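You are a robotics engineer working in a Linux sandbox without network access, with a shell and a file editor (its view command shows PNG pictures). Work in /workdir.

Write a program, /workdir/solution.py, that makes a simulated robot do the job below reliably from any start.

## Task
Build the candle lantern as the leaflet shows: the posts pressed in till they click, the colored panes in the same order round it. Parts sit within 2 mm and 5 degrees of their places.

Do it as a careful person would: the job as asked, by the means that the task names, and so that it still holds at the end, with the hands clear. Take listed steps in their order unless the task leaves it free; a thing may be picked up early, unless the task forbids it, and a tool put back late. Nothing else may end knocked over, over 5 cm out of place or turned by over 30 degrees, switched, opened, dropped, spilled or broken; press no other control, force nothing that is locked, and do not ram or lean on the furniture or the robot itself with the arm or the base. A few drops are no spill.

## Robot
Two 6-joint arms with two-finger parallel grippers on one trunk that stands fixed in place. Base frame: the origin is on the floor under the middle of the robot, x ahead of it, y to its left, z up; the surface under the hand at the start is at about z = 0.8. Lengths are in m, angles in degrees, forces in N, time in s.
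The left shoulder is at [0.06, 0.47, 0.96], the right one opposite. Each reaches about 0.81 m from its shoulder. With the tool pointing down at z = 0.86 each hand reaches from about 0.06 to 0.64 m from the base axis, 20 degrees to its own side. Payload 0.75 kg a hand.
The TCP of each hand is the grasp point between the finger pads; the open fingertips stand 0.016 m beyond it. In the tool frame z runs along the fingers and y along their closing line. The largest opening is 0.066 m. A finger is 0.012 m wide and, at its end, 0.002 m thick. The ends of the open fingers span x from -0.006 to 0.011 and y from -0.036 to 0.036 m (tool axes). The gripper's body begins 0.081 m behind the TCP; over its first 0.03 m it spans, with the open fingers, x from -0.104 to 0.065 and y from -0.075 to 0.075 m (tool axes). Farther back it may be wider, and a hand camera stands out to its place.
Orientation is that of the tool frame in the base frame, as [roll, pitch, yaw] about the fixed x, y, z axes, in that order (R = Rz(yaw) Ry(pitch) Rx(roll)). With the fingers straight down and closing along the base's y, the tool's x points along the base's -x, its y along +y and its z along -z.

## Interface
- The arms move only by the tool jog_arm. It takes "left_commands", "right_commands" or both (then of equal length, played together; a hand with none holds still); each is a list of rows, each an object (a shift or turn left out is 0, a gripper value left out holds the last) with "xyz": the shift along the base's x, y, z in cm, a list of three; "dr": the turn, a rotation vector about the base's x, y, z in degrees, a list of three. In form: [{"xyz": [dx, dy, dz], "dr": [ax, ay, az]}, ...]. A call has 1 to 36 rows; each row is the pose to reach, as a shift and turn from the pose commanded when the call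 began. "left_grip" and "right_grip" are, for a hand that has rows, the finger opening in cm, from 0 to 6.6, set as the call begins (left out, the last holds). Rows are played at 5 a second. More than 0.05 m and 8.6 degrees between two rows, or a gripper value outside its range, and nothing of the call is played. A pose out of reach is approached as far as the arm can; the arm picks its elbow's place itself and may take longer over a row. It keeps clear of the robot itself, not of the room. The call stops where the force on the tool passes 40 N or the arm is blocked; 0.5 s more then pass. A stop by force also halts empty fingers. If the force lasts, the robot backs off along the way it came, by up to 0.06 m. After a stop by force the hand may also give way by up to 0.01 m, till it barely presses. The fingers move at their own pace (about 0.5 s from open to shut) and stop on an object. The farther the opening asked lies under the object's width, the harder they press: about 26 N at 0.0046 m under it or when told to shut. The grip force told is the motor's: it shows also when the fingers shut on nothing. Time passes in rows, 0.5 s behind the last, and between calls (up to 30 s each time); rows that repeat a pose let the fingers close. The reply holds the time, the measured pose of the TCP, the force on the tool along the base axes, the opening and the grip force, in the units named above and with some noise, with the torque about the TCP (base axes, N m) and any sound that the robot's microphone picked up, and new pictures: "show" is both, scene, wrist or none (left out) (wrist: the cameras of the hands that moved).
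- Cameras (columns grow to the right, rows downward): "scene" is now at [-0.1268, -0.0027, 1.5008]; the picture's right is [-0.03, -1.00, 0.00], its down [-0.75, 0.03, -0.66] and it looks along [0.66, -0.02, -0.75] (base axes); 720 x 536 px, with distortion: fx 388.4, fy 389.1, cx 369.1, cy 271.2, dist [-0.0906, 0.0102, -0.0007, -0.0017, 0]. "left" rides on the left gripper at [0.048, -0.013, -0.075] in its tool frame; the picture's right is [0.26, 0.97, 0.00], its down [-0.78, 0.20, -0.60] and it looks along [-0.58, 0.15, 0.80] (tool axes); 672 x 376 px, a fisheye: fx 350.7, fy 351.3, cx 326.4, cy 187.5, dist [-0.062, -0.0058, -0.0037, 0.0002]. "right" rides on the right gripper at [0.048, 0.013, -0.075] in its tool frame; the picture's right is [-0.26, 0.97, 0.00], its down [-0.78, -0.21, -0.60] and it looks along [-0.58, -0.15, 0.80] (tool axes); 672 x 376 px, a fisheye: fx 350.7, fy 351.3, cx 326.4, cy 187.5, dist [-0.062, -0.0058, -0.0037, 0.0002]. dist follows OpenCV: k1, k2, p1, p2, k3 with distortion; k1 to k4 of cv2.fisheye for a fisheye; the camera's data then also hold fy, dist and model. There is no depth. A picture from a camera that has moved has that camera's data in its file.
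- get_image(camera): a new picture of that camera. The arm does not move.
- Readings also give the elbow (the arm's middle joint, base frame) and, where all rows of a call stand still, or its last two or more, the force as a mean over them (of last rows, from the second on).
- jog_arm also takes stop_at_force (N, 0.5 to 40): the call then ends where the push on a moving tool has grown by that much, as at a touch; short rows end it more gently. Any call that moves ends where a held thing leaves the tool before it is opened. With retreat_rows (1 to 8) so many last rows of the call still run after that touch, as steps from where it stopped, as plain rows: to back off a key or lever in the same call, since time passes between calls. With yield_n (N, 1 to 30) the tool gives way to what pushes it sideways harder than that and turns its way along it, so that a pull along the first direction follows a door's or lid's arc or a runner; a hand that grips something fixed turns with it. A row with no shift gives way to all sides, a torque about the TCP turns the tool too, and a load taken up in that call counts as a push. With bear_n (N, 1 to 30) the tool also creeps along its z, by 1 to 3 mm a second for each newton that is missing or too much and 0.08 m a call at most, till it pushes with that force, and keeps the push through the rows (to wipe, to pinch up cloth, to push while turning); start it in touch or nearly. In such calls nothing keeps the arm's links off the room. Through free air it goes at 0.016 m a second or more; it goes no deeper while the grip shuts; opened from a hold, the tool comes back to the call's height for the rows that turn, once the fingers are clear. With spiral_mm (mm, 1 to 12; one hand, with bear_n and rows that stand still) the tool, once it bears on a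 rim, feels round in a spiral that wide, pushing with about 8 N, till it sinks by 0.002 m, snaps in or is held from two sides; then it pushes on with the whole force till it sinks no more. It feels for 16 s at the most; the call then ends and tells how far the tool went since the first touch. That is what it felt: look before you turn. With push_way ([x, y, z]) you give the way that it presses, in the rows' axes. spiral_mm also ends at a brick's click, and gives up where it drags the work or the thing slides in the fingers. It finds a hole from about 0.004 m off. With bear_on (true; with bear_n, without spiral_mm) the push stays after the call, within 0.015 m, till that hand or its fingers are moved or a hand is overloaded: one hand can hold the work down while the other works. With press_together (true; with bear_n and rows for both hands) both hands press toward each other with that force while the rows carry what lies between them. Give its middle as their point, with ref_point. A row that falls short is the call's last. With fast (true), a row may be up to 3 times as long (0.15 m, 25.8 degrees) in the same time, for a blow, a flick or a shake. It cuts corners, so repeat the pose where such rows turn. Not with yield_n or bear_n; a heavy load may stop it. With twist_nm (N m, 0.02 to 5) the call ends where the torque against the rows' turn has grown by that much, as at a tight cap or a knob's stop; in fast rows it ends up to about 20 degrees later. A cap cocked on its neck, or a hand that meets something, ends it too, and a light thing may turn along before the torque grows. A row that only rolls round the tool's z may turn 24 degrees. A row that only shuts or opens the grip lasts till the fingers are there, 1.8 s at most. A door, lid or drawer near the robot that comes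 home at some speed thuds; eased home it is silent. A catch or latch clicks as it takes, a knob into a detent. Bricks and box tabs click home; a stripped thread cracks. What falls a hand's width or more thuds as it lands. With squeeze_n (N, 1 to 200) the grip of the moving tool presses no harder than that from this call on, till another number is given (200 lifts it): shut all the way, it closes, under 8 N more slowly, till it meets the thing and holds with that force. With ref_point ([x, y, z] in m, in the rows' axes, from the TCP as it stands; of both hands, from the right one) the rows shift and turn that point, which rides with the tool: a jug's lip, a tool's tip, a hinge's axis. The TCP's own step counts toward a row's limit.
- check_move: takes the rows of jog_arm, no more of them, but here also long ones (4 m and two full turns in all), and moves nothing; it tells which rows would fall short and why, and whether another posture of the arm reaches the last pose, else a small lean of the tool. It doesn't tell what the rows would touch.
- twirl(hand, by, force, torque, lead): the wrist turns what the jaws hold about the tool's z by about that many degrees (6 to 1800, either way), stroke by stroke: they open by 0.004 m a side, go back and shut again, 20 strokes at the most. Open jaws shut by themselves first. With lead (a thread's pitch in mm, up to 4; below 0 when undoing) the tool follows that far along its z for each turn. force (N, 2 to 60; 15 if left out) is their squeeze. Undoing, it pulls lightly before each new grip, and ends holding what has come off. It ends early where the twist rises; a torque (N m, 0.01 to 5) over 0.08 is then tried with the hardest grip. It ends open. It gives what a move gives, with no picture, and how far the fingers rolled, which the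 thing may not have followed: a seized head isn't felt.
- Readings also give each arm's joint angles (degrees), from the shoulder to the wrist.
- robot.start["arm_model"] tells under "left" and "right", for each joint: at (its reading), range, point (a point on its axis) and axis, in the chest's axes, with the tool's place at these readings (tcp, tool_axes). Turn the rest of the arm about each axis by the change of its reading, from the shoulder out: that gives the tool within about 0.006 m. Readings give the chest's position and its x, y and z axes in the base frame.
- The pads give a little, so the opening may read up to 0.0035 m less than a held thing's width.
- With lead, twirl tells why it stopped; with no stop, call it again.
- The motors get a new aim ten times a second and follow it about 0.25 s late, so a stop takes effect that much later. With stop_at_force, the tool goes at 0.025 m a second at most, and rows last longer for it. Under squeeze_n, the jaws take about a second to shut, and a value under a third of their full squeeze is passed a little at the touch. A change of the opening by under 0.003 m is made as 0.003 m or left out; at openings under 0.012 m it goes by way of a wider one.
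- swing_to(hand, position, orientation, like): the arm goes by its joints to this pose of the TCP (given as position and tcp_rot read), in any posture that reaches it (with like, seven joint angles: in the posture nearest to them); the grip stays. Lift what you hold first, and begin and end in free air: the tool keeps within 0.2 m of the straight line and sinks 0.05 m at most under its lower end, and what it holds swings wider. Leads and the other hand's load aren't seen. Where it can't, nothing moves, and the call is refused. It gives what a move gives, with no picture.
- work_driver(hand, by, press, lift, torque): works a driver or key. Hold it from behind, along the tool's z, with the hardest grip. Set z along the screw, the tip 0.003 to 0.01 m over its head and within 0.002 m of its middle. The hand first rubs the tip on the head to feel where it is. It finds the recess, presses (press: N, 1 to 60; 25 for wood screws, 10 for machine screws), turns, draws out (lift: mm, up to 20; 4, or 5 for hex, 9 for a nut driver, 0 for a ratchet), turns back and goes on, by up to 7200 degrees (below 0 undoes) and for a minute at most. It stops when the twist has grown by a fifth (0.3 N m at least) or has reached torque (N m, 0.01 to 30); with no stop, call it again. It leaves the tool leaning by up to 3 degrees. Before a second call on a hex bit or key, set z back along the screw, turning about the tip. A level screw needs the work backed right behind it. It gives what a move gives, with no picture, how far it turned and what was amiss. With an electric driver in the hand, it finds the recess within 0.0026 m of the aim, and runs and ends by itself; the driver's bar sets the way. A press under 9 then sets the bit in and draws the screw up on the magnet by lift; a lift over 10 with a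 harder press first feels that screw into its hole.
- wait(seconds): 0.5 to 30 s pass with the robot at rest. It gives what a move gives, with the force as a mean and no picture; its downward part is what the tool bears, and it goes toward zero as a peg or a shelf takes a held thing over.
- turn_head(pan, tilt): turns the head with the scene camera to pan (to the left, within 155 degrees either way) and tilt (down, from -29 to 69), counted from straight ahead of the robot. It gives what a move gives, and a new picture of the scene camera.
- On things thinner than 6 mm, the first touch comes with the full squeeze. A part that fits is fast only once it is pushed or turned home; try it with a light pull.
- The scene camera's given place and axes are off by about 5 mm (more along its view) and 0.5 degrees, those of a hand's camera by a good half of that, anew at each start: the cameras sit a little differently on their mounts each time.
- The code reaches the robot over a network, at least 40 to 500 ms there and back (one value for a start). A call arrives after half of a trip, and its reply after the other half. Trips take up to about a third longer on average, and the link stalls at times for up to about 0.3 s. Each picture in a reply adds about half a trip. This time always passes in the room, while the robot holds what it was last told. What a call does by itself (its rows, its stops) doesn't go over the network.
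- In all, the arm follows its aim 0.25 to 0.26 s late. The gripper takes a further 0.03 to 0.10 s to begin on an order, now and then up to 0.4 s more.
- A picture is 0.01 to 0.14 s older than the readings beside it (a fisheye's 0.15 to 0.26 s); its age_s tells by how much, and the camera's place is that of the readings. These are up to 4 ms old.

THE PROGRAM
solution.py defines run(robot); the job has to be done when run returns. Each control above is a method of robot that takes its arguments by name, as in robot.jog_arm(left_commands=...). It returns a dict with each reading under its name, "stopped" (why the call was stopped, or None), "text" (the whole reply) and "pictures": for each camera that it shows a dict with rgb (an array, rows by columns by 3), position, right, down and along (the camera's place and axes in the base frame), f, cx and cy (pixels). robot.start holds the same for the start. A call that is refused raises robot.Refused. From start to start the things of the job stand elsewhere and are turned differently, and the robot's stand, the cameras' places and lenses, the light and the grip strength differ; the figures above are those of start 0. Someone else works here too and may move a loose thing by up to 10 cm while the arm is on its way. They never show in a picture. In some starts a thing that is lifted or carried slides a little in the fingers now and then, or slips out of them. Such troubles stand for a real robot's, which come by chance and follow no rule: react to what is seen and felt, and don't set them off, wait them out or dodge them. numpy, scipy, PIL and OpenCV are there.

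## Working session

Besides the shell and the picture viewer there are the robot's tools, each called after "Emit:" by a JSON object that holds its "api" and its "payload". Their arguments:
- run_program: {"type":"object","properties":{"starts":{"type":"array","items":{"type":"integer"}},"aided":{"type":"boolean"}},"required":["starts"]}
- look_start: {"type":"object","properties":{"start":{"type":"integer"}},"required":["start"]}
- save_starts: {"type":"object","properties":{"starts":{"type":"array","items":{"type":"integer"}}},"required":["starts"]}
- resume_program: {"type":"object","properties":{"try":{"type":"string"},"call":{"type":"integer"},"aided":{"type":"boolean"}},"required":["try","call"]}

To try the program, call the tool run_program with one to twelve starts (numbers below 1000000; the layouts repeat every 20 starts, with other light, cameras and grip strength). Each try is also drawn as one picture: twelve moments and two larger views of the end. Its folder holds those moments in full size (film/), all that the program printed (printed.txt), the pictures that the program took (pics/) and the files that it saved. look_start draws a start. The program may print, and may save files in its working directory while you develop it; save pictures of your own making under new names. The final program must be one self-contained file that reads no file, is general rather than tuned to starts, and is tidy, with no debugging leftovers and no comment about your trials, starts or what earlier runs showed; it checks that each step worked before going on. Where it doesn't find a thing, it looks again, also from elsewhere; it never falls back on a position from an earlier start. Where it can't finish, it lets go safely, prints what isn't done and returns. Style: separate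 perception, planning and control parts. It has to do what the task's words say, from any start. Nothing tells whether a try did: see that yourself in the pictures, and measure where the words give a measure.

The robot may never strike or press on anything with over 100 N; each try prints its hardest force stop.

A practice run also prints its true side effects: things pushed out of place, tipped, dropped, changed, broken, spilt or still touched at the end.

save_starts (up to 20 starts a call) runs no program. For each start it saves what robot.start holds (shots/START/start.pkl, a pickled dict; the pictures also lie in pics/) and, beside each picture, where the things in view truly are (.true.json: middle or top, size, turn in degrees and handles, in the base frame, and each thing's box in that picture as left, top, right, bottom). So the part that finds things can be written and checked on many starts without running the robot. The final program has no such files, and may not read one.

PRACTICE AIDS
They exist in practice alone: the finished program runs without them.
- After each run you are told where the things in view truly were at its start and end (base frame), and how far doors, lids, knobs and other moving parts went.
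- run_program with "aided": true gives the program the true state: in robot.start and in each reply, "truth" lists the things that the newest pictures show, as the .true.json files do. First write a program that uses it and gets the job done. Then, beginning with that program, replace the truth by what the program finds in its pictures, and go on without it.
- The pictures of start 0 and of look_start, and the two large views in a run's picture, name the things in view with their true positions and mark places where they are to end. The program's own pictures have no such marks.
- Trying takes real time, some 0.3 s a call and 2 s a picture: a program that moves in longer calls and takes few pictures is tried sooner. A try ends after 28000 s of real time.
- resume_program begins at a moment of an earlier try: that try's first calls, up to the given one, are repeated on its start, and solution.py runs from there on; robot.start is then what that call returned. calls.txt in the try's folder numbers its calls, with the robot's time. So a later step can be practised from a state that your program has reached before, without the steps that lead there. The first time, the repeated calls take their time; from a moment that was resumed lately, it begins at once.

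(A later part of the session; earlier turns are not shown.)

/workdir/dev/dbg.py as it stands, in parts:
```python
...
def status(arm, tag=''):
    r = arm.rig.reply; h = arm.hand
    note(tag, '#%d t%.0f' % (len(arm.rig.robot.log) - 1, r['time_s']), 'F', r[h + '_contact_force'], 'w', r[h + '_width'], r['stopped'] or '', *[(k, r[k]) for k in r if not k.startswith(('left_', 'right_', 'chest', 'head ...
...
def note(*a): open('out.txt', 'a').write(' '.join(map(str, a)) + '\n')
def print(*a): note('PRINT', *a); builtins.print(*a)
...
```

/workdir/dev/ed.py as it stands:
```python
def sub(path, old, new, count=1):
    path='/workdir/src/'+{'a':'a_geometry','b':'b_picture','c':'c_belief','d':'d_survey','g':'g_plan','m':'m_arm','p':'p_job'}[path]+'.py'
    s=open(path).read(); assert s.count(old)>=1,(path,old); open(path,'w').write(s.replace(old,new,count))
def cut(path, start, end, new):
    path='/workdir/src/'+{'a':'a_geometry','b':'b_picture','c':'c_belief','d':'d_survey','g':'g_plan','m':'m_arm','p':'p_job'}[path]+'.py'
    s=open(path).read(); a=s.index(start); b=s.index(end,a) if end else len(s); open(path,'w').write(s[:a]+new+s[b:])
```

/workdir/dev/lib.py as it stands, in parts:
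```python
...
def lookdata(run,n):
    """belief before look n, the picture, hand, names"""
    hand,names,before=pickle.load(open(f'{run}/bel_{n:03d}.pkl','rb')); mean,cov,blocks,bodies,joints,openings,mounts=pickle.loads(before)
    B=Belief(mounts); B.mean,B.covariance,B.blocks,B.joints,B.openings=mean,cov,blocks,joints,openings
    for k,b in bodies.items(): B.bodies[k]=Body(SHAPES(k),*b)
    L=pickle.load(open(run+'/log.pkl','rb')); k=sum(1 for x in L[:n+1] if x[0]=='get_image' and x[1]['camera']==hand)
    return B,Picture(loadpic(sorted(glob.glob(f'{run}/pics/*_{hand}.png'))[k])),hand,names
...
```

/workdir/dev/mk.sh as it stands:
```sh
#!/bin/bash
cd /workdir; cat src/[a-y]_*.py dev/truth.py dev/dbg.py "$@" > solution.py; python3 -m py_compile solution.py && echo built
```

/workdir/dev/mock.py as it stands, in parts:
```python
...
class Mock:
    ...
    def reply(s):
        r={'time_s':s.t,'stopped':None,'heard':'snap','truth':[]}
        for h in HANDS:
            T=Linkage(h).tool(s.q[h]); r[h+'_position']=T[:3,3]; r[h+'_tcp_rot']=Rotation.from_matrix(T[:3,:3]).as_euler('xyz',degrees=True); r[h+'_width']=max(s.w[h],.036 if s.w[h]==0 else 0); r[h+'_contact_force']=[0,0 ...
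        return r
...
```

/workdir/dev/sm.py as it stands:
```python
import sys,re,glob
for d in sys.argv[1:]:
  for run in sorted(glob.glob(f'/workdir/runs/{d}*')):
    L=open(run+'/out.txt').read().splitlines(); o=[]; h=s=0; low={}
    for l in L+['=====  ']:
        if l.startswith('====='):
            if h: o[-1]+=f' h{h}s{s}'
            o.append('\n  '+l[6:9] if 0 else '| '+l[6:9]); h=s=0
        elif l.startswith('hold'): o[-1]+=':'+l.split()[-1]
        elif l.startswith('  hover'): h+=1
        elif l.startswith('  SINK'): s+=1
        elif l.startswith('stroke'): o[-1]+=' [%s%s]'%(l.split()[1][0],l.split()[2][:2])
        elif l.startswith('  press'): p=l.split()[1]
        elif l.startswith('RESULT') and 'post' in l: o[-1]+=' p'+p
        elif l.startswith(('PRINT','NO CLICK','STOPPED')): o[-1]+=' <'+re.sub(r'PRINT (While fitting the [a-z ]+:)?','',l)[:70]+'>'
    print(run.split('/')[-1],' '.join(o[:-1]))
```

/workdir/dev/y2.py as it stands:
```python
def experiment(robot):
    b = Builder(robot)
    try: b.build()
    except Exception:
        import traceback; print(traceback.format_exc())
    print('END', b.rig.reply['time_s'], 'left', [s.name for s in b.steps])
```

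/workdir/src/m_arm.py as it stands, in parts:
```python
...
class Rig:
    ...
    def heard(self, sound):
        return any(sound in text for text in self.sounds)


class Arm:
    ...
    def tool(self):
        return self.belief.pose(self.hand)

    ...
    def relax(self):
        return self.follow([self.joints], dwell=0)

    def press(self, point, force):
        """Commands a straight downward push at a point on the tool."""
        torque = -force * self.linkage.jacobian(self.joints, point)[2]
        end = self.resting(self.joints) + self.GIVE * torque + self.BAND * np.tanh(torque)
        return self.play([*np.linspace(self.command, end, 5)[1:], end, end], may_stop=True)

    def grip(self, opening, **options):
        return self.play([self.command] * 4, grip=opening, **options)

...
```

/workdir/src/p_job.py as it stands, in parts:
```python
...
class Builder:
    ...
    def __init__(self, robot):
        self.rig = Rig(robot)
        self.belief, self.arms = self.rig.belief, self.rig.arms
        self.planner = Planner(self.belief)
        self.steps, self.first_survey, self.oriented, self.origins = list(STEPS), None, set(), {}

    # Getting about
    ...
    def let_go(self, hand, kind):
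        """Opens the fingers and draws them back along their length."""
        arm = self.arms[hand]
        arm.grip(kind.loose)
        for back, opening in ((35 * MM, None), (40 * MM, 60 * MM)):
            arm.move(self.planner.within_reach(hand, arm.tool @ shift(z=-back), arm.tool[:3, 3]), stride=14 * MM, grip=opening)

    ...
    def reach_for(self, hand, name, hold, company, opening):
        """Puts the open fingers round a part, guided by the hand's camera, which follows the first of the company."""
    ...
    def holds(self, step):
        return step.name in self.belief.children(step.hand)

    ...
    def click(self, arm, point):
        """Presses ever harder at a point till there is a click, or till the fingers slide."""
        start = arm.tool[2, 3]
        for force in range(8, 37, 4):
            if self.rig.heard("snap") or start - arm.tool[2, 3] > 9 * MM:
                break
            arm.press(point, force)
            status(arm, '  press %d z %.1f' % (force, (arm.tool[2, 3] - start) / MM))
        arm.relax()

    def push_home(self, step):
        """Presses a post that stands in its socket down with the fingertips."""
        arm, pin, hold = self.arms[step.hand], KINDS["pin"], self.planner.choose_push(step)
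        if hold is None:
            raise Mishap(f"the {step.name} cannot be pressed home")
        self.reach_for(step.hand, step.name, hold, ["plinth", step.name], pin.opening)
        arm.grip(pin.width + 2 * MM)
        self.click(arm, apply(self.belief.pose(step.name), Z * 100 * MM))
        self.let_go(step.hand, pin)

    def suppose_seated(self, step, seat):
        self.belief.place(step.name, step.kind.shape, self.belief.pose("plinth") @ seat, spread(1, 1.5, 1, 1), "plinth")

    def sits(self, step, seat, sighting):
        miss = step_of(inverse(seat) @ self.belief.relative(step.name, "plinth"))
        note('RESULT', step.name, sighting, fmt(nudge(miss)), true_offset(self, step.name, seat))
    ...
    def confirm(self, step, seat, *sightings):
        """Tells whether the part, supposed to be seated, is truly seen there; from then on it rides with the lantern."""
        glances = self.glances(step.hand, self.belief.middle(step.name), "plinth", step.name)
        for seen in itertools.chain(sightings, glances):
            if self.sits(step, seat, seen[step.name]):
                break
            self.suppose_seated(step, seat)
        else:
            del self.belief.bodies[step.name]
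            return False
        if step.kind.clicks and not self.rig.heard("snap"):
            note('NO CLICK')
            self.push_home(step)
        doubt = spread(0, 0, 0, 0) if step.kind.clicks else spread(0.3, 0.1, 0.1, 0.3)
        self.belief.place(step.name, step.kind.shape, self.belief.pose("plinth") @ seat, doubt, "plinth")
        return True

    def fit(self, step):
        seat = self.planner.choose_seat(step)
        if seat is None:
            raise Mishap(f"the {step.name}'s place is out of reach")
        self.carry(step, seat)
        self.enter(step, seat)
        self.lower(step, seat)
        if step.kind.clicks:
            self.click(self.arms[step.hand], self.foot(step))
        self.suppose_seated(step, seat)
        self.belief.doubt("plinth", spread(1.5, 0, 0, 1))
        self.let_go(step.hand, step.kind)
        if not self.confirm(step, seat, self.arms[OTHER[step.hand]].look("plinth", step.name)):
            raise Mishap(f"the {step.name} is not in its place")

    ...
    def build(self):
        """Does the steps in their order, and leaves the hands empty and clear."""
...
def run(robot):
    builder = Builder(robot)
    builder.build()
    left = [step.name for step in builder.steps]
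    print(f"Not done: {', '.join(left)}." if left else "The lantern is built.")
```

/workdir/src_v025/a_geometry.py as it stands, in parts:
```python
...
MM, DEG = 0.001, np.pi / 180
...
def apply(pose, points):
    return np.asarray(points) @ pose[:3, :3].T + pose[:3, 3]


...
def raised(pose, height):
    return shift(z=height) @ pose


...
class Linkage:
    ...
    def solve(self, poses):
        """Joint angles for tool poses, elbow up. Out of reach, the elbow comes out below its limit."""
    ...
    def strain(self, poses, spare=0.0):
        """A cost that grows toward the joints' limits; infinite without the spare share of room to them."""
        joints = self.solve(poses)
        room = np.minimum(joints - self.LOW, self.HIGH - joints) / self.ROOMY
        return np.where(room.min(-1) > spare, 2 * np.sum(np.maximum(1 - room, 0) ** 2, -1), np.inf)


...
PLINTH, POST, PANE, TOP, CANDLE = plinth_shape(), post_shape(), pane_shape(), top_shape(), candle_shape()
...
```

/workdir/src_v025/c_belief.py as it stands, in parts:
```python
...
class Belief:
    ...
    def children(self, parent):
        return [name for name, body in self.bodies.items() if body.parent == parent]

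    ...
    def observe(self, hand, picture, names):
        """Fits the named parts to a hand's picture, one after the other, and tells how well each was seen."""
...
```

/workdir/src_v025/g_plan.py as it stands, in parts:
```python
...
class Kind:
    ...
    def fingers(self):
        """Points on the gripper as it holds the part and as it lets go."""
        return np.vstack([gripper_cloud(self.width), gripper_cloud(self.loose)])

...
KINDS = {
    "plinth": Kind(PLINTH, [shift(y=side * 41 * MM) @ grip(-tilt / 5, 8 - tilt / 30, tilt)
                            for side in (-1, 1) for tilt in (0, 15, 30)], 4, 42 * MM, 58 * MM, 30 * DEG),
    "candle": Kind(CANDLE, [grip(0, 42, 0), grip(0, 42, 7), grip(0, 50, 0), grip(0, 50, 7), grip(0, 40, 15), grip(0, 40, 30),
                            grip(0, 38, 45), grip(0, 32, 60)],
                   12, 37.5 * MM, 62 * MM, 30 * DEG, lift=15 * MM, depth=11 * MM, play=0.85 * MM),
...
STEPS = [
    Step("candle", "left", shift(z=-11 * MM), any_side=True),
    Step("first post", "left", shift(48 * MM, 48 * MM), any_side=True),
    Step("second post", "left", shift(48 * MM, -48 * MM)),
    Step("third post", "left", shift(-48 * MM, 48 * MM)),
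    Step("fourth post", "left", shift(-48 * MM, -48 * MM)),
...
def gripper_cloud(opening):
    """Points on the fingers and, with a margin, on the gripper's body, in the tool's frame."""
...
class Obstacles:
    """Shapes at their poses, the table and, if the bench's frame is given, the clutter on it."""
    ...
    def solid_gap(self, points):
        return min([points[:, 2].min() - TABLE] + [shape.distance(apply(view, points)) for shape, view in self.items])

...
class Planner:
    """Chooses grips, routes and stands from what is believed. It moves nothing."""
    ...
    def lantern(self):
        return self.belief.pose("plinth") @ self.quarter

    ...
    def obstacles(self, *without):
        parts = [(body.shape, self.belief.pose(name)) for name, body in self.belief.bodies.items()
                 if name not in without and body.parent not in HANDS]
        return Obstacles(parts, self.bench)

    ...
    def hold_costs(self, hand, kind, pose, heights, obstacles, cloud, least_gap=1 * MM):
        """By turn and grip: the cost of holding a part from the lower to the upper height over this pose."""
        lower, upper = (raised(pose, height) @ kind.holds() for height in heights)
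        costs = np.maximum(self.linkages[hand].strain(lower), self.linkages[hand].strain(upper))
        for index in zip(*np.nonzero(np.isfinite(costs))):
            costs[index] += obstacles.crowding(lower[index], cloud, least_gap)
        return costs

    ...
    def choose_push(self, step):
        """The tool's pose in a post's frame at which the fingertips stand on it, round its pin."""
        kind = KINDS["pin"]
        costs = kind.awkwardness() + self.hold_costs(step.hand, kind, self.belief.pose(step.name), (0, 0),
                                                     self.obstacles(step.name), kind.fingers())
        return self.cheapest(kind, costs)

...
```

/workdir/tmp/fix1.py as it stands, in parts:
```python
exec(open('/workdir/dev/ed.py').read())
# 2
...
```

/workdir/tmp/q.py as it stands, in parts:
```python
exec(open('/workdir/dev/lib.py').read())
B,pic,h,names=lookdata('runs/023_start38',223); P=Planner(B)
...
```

```bash
cd /workdir && cat > tmp/lc.py <<'E'
exec(open('/workdir/dev/lib.py').read())
run='/workdir/runs/025_start52'
for n in (14,26,38):
    B,pic,hand,names=lookdata(run,n); B.observe(hand,pic,names)
    P=Planner(B); step=STEPS[0]; print(n,B.pose('candle')[:3,3], B.pose('candle')[:3,2])
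    for g in [(0,32,60),(0,32,52),(0,32,56),(0,28,64),(0,28,68),(0,24,68),(0,24,75),(0,36,60),(0,28,60),(4,30,60),(-4,30,60),(0,36,68)]:
        kind=replace(step.kind,grips=[grip(*g)])
        pose=B.pose('candle'); H=pose@kind.holds()
        st=np.maximum(P.linkages['left'].strain(H),P.linkages['left'].strain(raised(H,kind.lift)))[:,0]
        ob=P.obstacles('candle'); gaps=np.array([ob.solid_gap(apply(h[0],gripper_cloud(kind.opening))) for h in H])
        c=P.hold_costs('left',kind,P.lantern@step.seat,(0,kind.depth+P.HEADROOM),ob,kind.fingers())[:,0]
        k=np.argsort(-gaps)[:2]
        print('  ',g,'gaps',gaps[k]/MM,'strain',st[k],'q',P.linkages['left'].solve(H[k[0],0])/DEG,'place',c.min(), 'pl gap', Obstacles([(PLINTH,P.lantern)]).solid_gap(apply(P.lantern@step.seat@kind.holds()[0,0],kind.fingers()))/MM)
E
python3 tmp/lc.py
```

```text
14 [0.51 0.43 0.82] [ 0.99  0.11 -0.09]
   (0, 32, 60) gaps [  0.24 -25.93] strain [3.03  inf] q [  1.69  66.71  32.19   5.58 115.81   8.96] place 0.0159552195429928 pl gap 8.736860279185521
   (0, 32, 52) gaps [ -4.89 -42.27] strain [inf inf] q [  1.42  78.76  11.31   7.73 132.49  10.8 ] place 0.06599664789871336 pl gap 7.431018725278182
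   (0, 32, 56) gaps [  0.62 -34.13] strain [inf inf] q [  1.55  77.88  11.31   6.96 129.41  10.48] place 0.03793146543379074 pl gap 8.052399798886055
   (0, 28, 64) gaps [  0.28 -17.37] strain [0.1 inf] q [  1.9   59.8   44.43   4.87 106.52   8.43] place 0.20420768621977117 pl gap 5.481065543518349
   (0, 28, 68) gaps [  0.05 -12.98] strain [0.  0.5] q [ 2.08 55.59 51.41  4.31 99.78  8.23] place 0.3993446800806425 pl gap 3.895139475229903
   (0, 24, 68) gaps [  0.41 -12.62] strain [0.   0.15] q [ 2.14 54.49 53.52  4.32 98.78  8.22] place inf pl gap -0.10486012637644926
   (0, 24, 75) gaps [  0.18 -12.85] strain [0. 0.] q [ 2.48 48.34 63.55  3.44 87.96  8.22] place inf pl gap -11.54075573564639
   (0, 36, 60) gaps [ -0.12 -26.29] strain [inf inf] q [  1.63  69.03  27.58   5.66 118.09   9.15] place 0.0 pl gap 12.736860279185635
   (0, 28, 60) gaps [  0.59 -25.57] strain [1.25  inf] q [  1.74  64.8   35.96   5.53 113.96   8.82] place 0.2770063972081398 pl gap 4.7368602791856285
   (4, 30, 60) gaps [ -3.57 -29.22] strain [1.97  inf] q [  1.72  65.88  34.58   5.53 114.25   8.83] place 0.10648080837556483 pl gap 6.73686027918563
   (-4, 30, 60) gaps [  4.4  -22.29] strain [2.09  inf] q [  1.71  65.56  33.69   5.58 115.46   8.94] place 0.10648080837556483 pl gap 6.73686027918563
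   (0, 36, 68) gaps [ -0.67 -13.69] strain [0.04  inf] q [  1.96  57.97  46.85   4.28 101.98   8.29] place 0.02191267857652576 pl gap 11.895138678442496
26 [0.51 0.44 0.82] [ 0.99  0.12 -0.04]
   (0, 32, 60) gaps [  0.93 -18.75] strain [0.5 inf] q [  1.68  63.23  37.88   5.02 110.69   9.13] place 0.0159552195429928 pl gap 8.736860279185521
   (0, 32, 52) gaps [  1.65 -35.08] strain [inf inf] q [  1.36  78.04  11.31   7.18 130.3   11.05] place 0.06599664789871906 pl gap 7.431018725278071
   (0, 32, 56) gaps [  1.25 -26.93] strain [inf inf] q [  1.51  69.76  26.32   5.87 119.66   9.79] place 0.03793146543379074 pl gap 8.052399798886055
   (0, 28, 64) gaps [  0.82 -12.53] strain [0.01 2.33] q [  1.92  57.18  48.5    4.39 102.16   8.8 ] place 0.20420768621977117 pl gap 5.481065543518349
   (0, 28, 68) gaps [  0.64 -12.69] strain [0.   0.12] q [ 2.11 53.25 55.    3.83 95.63  8.71] place 0.4212169597101504 pl gap 3.7079491273770415
   (0, 24, 68) gaps [  0.8  -12.54] strain [0.   0.05] q [ 2.18 52.25 56.95  3.85 94.68  8.71] place inf pl gap -0.292049437163322
   (0, 24, 75) gaps [  0.66 -12.66] strain [0. 0.] q [ 2.57 46.38 66.57  2.92 84.    8.86] place inf pl gap -11.724023464364963
   (0, 36, 60) gaps [  0.77 -18.9 ] strain [1.33  inf] q [  1.62  64.97  34.42   5.05 112.41   9.23] place 0.0 pl gap 12.736860279185525
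   (0, 28, 60) gaps [  1.08 -18.6 ] strain [0.24  inf] q [  1.73  61.68  40.95   5.01 109.17   9.05] place 0.2770063972081515 pl gap 4.736860279185517
   (4, 30, 60) gaps [ -2.99 -22.14] strain [0.31  inf] q [  1.71  62.71  39.69   5.   109.4    9.05] place 0.10648080837557207 pl gap 6.736860279185519
   (-4, 30, 60) gaps [  5.   -15.21] strain [0.34  inf] q [  1.7   62.17  39.21   5.03 110.42   9.14] place 0.10648080837557207 pl gap 6.736860279185519
   (0, 36, 68) gaps [  0.34 -12.99] strain [0.   0.83] q [ 1.98 55.41 50.81  3.79 97.67  8.72] place 0.022513128866267943 pl gap 11.707946256457546
38 [0.51 0.43 0.82] [ 0.99  0.14 -0.03]
   (0, 32, 60) gaps [  1.84 -17.27] strain [0.47  inf] q [  1.58  63.1   37.88   5.42 110.53   9.91] place 0.0159552195429928 pl gap 8.736860279185521
   (0, 32, 52) gaps [  2.56 -33.6 ] strain [inf inf] q [  1.23  77.9   11.31   7.75 130.11  11.97] place 0.06599664789871906 pl gap 7.431018725278071
   (0, 32, 56) gaps [  2.16 -25.44] strain [inf inf] q [  1.4   69.63  26.32   6.34 119.49  10.62] place 0.03793146543379507 pl gap 8.052399798885945
   (0, 28, 64) gaps [  1.72 -11.62] strain [0.01 2.88] q [  1.84  57.06  48.48   4.73 102.02   9.56] place 0.20420768621977117 pl gap 5.481065543518349
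   (0, 28, 68) gaps [  1.55 -11.78] strain [0.   0.16] q [ 2.05 53.14 54.98  4.12 95.49  9.46] place 0.492421548679514 pl gap 3.179072967983143
   (0, 24, 68) gaps [  1.68 -11.64] strain [0.   0.07] q [ 2.12 52.13 56.93  4.15 94.54  9.46] place inf pl gap -0.8209023570019403
   (0, 24, 75) gaps [  1.56 -11.76] strain [0. 0.] q [ 2.54 46.28 66.53  3.13 83.87  9.63] place inf pl gap -12.246341413764016
   (0, 36, 60) gaps [  1.7 -17.4] strain [1.27  inf] q [  1.51  64.84  34.42   5.45 112.25  10.02] place 0.0 pl gap 12.736860279185525
   (0, 28, 60) gaps [  1.97 -17.13] strain [0.24  inf] q [  1.64  61.55  40.94   5.4  109.01   9.82] place 0.27700639720816317 pl gap 4.736860279185406
   (4, 30, 60) gaps [ -2.09 -20.66] strain [0.3 inf] q [  1.61  62.58  39.68   5.39 109.25   9.82] place 0.10648080837557207 pl gap 6.736860279185519
   (-4, 30, 60) gaps [  5.9  -13.73] strain [0.34  inf] q [  1.6   62.04  39.2    5.42 110.26   9.91] place 0.10648080837557933 pl gap 6.736860279185408
   (0, 36, 68) gaps [  1.27 -12.05] strain [0.   1.06] q [ 1.91 55.29 50.8   4.08 97.53  9.47] place 0.02006017236360871 pl gap 11.17902361795342
```

```bash
cd /workdir && cat > tmp/fix2.py <<'E'
exec(open('/workdir/dev/ed.py').read())
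sub('g','grip(0, 38, 45), grip(0, 32, 60)]','grip(0, 38, 45), grip(-5, 32, 60), grip(-6, 35, 68)]')
sub('p','''        if step.kind.clicks and not self.rig.heard("snap"):
            note('NO CLICK')
            self.push_home(step)
''','''        if step.kind.clicks:
            self.push_home(step)
''')
cut('p','    def push_home(self','    def suppose_seated','''    def push_home(self, step):
        """Unless it has clicked, presses a post that stands in its socket down with the fingertips."""
        arm, pin = self.arms[step.hand], KINDS["pin"]
        for _ in range(2):
            hold = None if self.rig.heard("snap") else self.planner.choose_push(step)
            if hold is not None:
                note('NO CLICK')
                self.reach_for(step.hand, step.name, hold, ["plinth", step.name], pin.opening)
                arm.grip(pin.width + 2 * MM)
                self.click(arm, apply(self.belief.pose(step.name), Z * 100 * MM))
                self.let_go(step.hand, pin)
        if not self.rig.heard("snap"):
            self.doubts.append(f"the {step.name} stands in its socket but was not heard to click")

''')
sub('p','''        self.steps, self.first_survey, self.oriented, self.origins = list(STEPS), None, set(), {}
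''','''        self.steps, self.doubts = list(STEPS), []
        self.first_survey, self.oriented, self.origins = None, set(), {}
''')
sub('p','''    left = [step.name for step in builder.steps]
    print(f"Not done: {', '.join(left)}." if left else "The lantern is built.")''','''    left = builder.doubts + [f"the {step.name} is not fitted" for step in builder.steps]
    print(f"Not done: {'; '.join(left)}." if left else "The lantern is built.")''')
E
python3 tmp/fix2.py
cat > dev/y3.py <<'E'
def experiment(robot):
    b = Builder(robot)
    b.steps = b.steps[:5]
    real = b.click
    state = {'skip': True}
    def click(arm, point):
        if b.belief.children(arm.hand): return arm.relax()
        return real(arm, point)
    b.click = click
    try: b.build()
    except Exception:
        import traceback; print(traceback.format_exc())
    print('END', b.rig.reply['time_s'], 'left', [s.name for s in b.steps], b.doubts)
E
dev/mk.sh dev/y3.py
```

```text
built
```

Emit:
{"api": "run_program", "payload": {"starts": [72,66], "aided": true}}

```text
start 72: the program ran to its end; ended at 566 s after 291 calls; force stops 0; side effects: none; picture: runs/026_start72/film.png
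truly, at the start (base frame, m): lantern plinth middle [0.346, 0.075, 0.809], turned -56.0 degrees; votive candle middle [0.523, 0.437, 0.819], turned 98.0 degrees; blue pane middle [0.352, -0.278, 0.857], turned -93.0 degrees; pink pane middle [0.451, -0.283, 0.857], turned -93.0 degrees; yellow pane middle [0.302, -0.275, 0.857], turned -93.0 degrees; green pane middle [0.402, -0.28, 0.857], turned -93.0 degrees; lantern top middle [0.306, -0.144, 0.836], turned 79.0 degrees; grooved post middle [0.435, 0.464, 0.87], turned -91.0 degrees; grooved post middle [0.434, 0.394, 0.87], turned -91.0 degrees; grooved post middle [0.433, 0.324, 0.87], turned -91.0 degrees; grooved post middle [0.432, 0.254, 0.87], turned -91.0 degrees; pane board middle [0.38, -0.214, 0.81], turned -93.0 degrees; leaflet middle [0.608, -0.19, 0.933], turned -90.0 degrees; self-inking stamp middle [0.55, 0.22, 0.835], turned -90.0 degrees; post board middle [0.379, 0.36, 0.81], turned -91.0 degrees; rubber stamp middle [0.55, 0.3, 0.834], turned -90.0 degrees
truly, at the end (base frame, m): lantern plinth middle [0.345, 0.076, 0.809], turned -57.0 degrees; votive candle middle [0.345, 0.075, 0.831], turned 79.0 degrees; blue pane middle [0.352, -0.278, 0.857], turned -93.0 degrees; pink pane middle [0.451, -0.283, 0.857], turned -93.0 degrees; yellow pane middle [0.302, -0.275, 0.857], turned -93.0 degrees; green pane middle [0.402, -0.28, 0.857], turned -93.0 degrees; lantern top middle [0.306, -0.144, 0.836], turned 79.0 degrees; grooved post middle [0.332, 0.009, 0.869], turned -56.0 degrees; grooved post middle [0.279, 0.089, 0.869], turned -56.0 degrees; grooved post middle [0.412, 0.062, 0.869], turned -57.0 degrees; grooved post middle [0.359, 0.142, 0.869], turned -58.0 degrees; post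 board middle [0.377, 0.361, 0.81], turned -91.0 degrees; gift tag middle [0.57, 0.535, 0.8], turned -95.0 degrees; gift tag middle [0.58, 0.615, 0.8], turned -84.0 degrees; paper creaser middle [0.575, 0.468, 0.803], turned -90.0 degrees; card blank middle [0.57, 0.755, 0.8], turned -94.0 degrees
END 566.2 left [] []

start 66: the program ran to its end; ended at 703 s after 357 calls; force stops 0; side effects: none; picture: runs/026_start66/film.png
truly, at the start (base frame, m): lantern plinth middle [0.465, -0.051, 0.809], turned -168.0 degrees; votive candle middle [0.413, 0.131, 0.832], turned -179.0 degrees; blue pane middle [0.452, -0.414, 0.857], turned -93.0 degrees; pink pane middle [0.552, -0.42, 0.857], turned -93.0 degrees; yellow pane middle [0.402, -0.411, 0.857], turned -93.0 degrees; green pane middle [0.502, -0.417, 0.857], turned -93.0 degrees; lantern top middle [0.506, -0.252, 0.836], turned -64.0 degrees; grooved post middle [0.539, 0.339, 0.87], turned -90.0 degrees; grooved post middle [0.539, 0.269, 0.87], turned -90.0 degrees; grooved post middle [0.539, 0.199, 0.87], turned -90.0 degrees; grooved post middle [0.539, 0.129, 0.87], turned -90.0 degrees; pane board middle [0.481, -0.35, 0.81], turned -93.0 degrees; leaflet middle [0.708, -0.34, 0.933], turned -90.0 degrees; card blank middle [0.67, 0.605, 0.8], turned -94.0 degrees; open ink pad middle [0.655, -0.04, 0.807], turned -90.0 degrees; booklet middle [0.69, 0.765, 0.801], turned -87.0 degrees
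truly, at the end (base frame, m): lantern plinth middle [0.458, -0.016, 0.809], turned 9.0 degrees; votive candle middle [0.458, -0.016, 0.831], turned -61.0 degrees; blue pane middle [0.452, -0.414, 0.857], turned -93.0 degrees; pink pane middle [0.552, -0.42, 0.857], turned -93.0 degrees; yellow pane middle [0.402, -0.411, 0.857], turned -93.0 degrees; green pane middle [0.502, -0.417, 0.857], turned -93.0 degrees; lantern top middle [0.506, -0.252, 0.836], turned -64.0 degrees; grooved post middle [0.403, 0.024, 0.869], turned 99.0 degrees; grooved post middle [0.498, 0.039, 0.869], turned 99.0 degrees; grooved post middle [0.418, -0.07, 0.869], turned -81.0 degrees; grooved post middle [0.513, -0.055, 0.869], turned 9.0 degrees; pane board middle [0.481, -0.35, 0.81], turned -93.0 degrees
END 702.5 left [] []
```

```bash
cd /workdir && for s in 72 66; do grep -E "=====|NO CLICK|press|RESULT|PRINT|reach|hold|gripped|lowered" runs/026_start$s/out.txt | cut -c1-200; done; python3 dev/sm.py 026
```

```text
===== candle
hold candle [-4.88  0.   37.78] mm [  0. -68.   0.] deg tilt 68
reach candle [  2.02   2.08 -10.93] mm [ 0.1 -0.9  0.3] deg
gripped #19 t67 F [-1.9, 0.0, 5.5] w 0.0349 
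lowered #40 t106 F [0.8, -2.4, 0.1] w 0.0349 
RESULT candle Sighting(points=45, match=0.9111111111111111) [-0.18 -0.34  0.67] mm [1.2 0.2 0. ] deg ('true', [0.345, 0.075, 0.831], 79.0, 0, ('rel', [-0.6, -0.8, -11.0]))
===== first post
hold first post [ 3.  0. 62.] mm [ 0. -0.  0.] deg tilt 0
reach first post [-0.45 -0.55  0.42] mm [-0.1  0.1 -0.3] deg
gripped #51 t137 F [4.8, -2.7, 0.8] w 0.0151 
lowered #83 t186 F [-1.5, 1.9, 0.7] w 0.0151 
RESULT first post Sighting(points=88, match=0.9545454545454546) [0.65 1.01 0.62] mm [-0.4  0.3 -1.8] deg ('true', [0.359, 0.142, 0.87], -57.0, 0, ('rel', [-48.3, 48.2, 1.5]))
NO CLICK
reach first post [ 0.72 -0.64  0.65] mm [-0.2  0.1 -0.1] deg
  press 8 z -2.0 #96 t214 F [0.1, -0.5, 10.3] w 0.0083 
  press 12 z -2.1 #97 t216 F [-0.1, 1.4, 16.6] w 0.0083 
  press 16 z -3.2 #98 t218 F [1.8, -2.3, 21.1] w 0.0083  ('heard', 'snap')
===== second post
hold second post [ 3.  0. 62.] mm [ 0. -0.  0.] deg tilt 0
reach second post [3.66 0.07 1.07] mm [-0.1  0.4 -0.1] deg
gripped #108 t237 F [-3.8, 1.2, 0.8] w 0.0151 
lowered #156 t305 F [2.3, -2.2, 1.2] w 0.0151 
RESULT second post Sighting(points=91, match=0.9010989010989011) [0.98 0.58 0.6 ] mm [-0.2  0.5 -0.5] deg ('true', [0.412, 0.062, 0.87], -56.0, 0, ('rel', [47.7, 47.4, 1.5]))
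NO CLICK
reach second post [-0.56 -1.51  0.02] mm [ 0.2 -0.1  0.1] deg
  press 8 z -4.6 #169 t333 F [-5.5, 6.1, 7.3] w 0.0083  ('heard', 'snap')
===== third post
hold third post [ 3.  0. 62.] mm [ 0. -0.  0.] deg tilt 0
reach third post [ 1.54 -0.14  1.35] mm [ 0.   0.2 -0.2] deg
gripped #179 t354 F [-0.2, 0.9, -0.5] w 0.0151 
lowered #199 t390 F [1.2, -2.7, 3.5] w 0.0151 
RESULT third post Sighting(points=85, match=0.9529411764705882) [-0.42  0.82  1.41] mm [0.2 0.1 0.5] deg ('true', [0.278, 0.089, 0.87], -56.0, 0, ('rel', [-47.4, -49.1, 1.5]))
NO CLICK
reach third post [-0.01 -0.65  1.71] mm [-0.2  0.  -0. ] deg
  press 8 z -1.0 #212 t418 F [0.0, 1.0, 11.2] w 0.0083 
  press 12 z -1.2 #213 t420 F [1.5, -2.2, 18.1] w 0.0083 
  press 16 z -2.2 #214 t422 F [2.8, -5.0, 19.9] w 0.0086  ('heard', 'snap')
===== fourth post
hold fourth post [ 3.  0. 62.] mm [ 0. -0.  0.] deg tilt 0
reach fourth post [1.04 0.11 1.41] mm [-0.   0.3 -0. ] deg
gripped #224 t444 F [1.3, 0.3, 0.2] w 0.0151 
lowered #269 t516 F [-1.1, 1.4, -0.5] w 0.0151 
RESULT fourth post Sighting(points=85, match=0.8588235294117647) [0.43 0.91 0.89] mm [-0.2  0.3 -0.3] deg ('true', [0.332, 0.009, 0.87], -56.0, 0, ('rel', [49.1, -47.4, 1.5]))
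NO CLICK
reach fourth post [1.35 1.27 2.98] mm [-0.6  0.1  0. ] deg
  press 8 z -0.4 #282 t544 F [0.4, -3.8, 13.5] w 0.0083 
  press 12 z -0.4 #283 t546 F [2.2, -3.4, 17.8] w 0.0083 
  press 16 z -0.4 #284 t548 F [-3.2, 4.5, 19.4] w 0.0083 
  press 20 z -1.1 #285 t550 F [3.1, -6.0, 24.0] w 0.0083  ('heard', 'snap')
PRINT END 566.2 left [] []
===== candle
reach plinth [2.04 0.61 0.1 ] mm [ 0.1  0.2 -0.2] deg
gripped #19 t56 F [-1.5, 2.4, -0.1] w 0.041 
hold candle [ 2.9   0.   40.78] mm [  0. -15.   0.] deg tilt 15
reach candle [ 0.77  0.99 -0.17] mm [-0.2 -0.1 -0.2] deg
gripped #33 t86 F [0.5, -0.6, 1.0] w 0.0359 
lowered #60 t129 F [3.7, -4.4, -1.7] w 0.0355 
RESULT candle Sighting(points=43, match=0.8604651162790697) [-0.23  0.92 -0.47] mm [0.7 0.1 0. ] deg ('true', [0.45, -0.013, 0.831], 121.0, 0, ('rel', [1.0, -0.2, -11.0]))
===== first post
hold first post [ 2.93  0.   45.62] mm [  0. -12.   0.] deg tilt 12
reach first post [2.35 0.03 4.43] mm [-0.3  0.3 -0.1] deg
gripped #71 t158 F [2.0, -2.3, -0.4] w 0.0152 
lowered #91 t194 F [0.5, -0.9, 1.8] w 0.0152 
RESULT first post Sighting(points=90, match=0.9444444444444444) [-0.66  0.9   0.82] mm [-0.5 -0.5 -0.3] deg ('true', [0.394, 0.025, 0.87], -169.0, 0, ('rel', [48.7, -48.2, 1.5]))
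NO CLICK
reach first post [-0.27 -2.75  1.24] mm [ 0.3 -0.2 -0.1] deg
  press 8 z -2.3 #104 t226 F [5.1, -5.6, 12.3] w 0.0086 
  press 12 z -3.3 #105 t227 F [-2.1, 4.9, 12.9] w 0.009  ('heard', 'snap')
===== second post
hold second post [ 0.    2.93 45.62] mm [ 9.4 -9.4 89.6] deg tilt 12
reach second post [-0.44  1.06  1.63] mm [-0.2 -0.4 -0.1] deg
gripped #116 t252 F [-1.0, 0.6, -0.1] w 0.0152 
lowered #157 t314 F [-3.5, 3.0, -0.2] w 0.0152 
RESULT second post Sighting(points=104, match=0.9423076923076923) [-0.82 -0.56  1.26] mm [ 0.2 -0.7 -0.3] deg ('true', [0.488, 0.043, 0.87], 101.0, 0, ('rel', [-47.0, -47.9, 1.5]))
NO CLICK
reach second post [0.06 1.13 0.16] mm [-0.4 -0.2 -0.2] deg
  press 8 z -4.6 #170 t342 F [-3.8, 3.7, 6.3] w 0.0082  ('heard', 'snap')
===== third post
reach first post [ 0.11  0.17 -0.88] mm [-1.4  1.3 -0.1] deg
gripped #185 t384 F [-5.4, -9.8, 0.4] w 0.0152 
reach second post [ 0.33  0.94 -1.3 ] mm [-0.1  0.   0.1] deg
gripped #199 t416 F [1.9, 2.1, 0.5] w 0.0152 
hold third post [ 0.    2.93 45.62] mm [ 9.4 -9.4 89.6] deg tilt 12
reach third post [-0.94 -0.89 -0.97] mm [ 0.  -0.2 -0.2] deg
gripped #214 t453 F [7.7, -5.1, 2.3] w 0.0152 
lowered #284 t559 F [6.1, -7.0, 3.1] w 0.0152 
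RESULT third post Sighting(points=101, match=0.9405940594059405) [-0.46 -0.52  0.3 ] mm [ 0.5 -0.6 -0.3] deg ('true', [0.498, 0.039, 0.87], 99.0, 0, ('rel', [48.0, 47.1, 1.5]))
NO CLICK
reach third post [ 0.15  0.72 -1.82] mm [-0.1 -0.1 -0. ] deg
  press 8 z -4.2 #297 t588 F [6.3, -5.2, 11.6] w 0.0086 
  press 12 z -5.1 #298 t590 F [-3.1, 3.0, 13.1] w 0.0082  ('heard', 'snap')
===== fourth post
hold fourth post [ 3.  0. 62.] mm [ 0. -0.  0.] deg tilt 0
reach fourth post [ 0.43 -0.11 -0.36] mm [-0.  -0.1  0.1] deg
gripped #308 t610 F [-0.9, 0.2, 0.0] w 0.0152 
lowered #338 t659 F [-1.6, 1.6, 0.2] w 0.0152 
RESULT fourth post Sighting(points=79, match=0.9620253164556962) [-0.13 -0.63  1.23] mm [ 0.1  0.4 -1.1] deg ('true', [0.403, 0.025, 0.87], 99.0, 0, ('rel', [-47.9, 49.1, 1.5]))
NO CLICK
reach fourth post [-0.87 -0.32 -3.72] mm [-0.1  0.1 -0.2] deg
  press 8 z -7.2 #351 t686 F [-3.7, 5.2, 5.1] w 0.0086 
  press 12 z -8.2 #352 t688 F [-3.3, 4.4, 12.7] w 0.009  ('heard', 'snap')
PRINT END 702.5 left [] []Traceback (most recent call last):
  File "/workdir/dev/sm.py", line 14, in <module>
    elif l.startswith('RESULT') and 'post' in l: o[-1]+=' p'+p
                                                             ^
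NameError: name 'p' is not defined
```

```bash
cd /workdir && cat > tmp/fix3.py <<'E'
exec(open('/workdir/dev/ed.py').read())
cut('p','        start = arm.tool[2, 3]\n','    def push_home','''        heights = []
        for force in range(8, 37, 4):
            if self.rig.heard("snap") or (heights and heights[0] - heights[-1] > 7 * MM):
                break
            arm.press(point, force)
            heights.append(arm.tool[2, 3])
            status(arm, '  press %d z %.1f' % (force, (heights[-1] - heights[0]) / MM))
        arm.relax()

''')
E
python3 tmp/fix3.py; sed -i "s/o=\[\]; h=s=0; low={}/o=[]; h=s=0; low={}; p='-'/" dev/sm.py; dev/mk.sh dev/y2.py
```

```text
built
```

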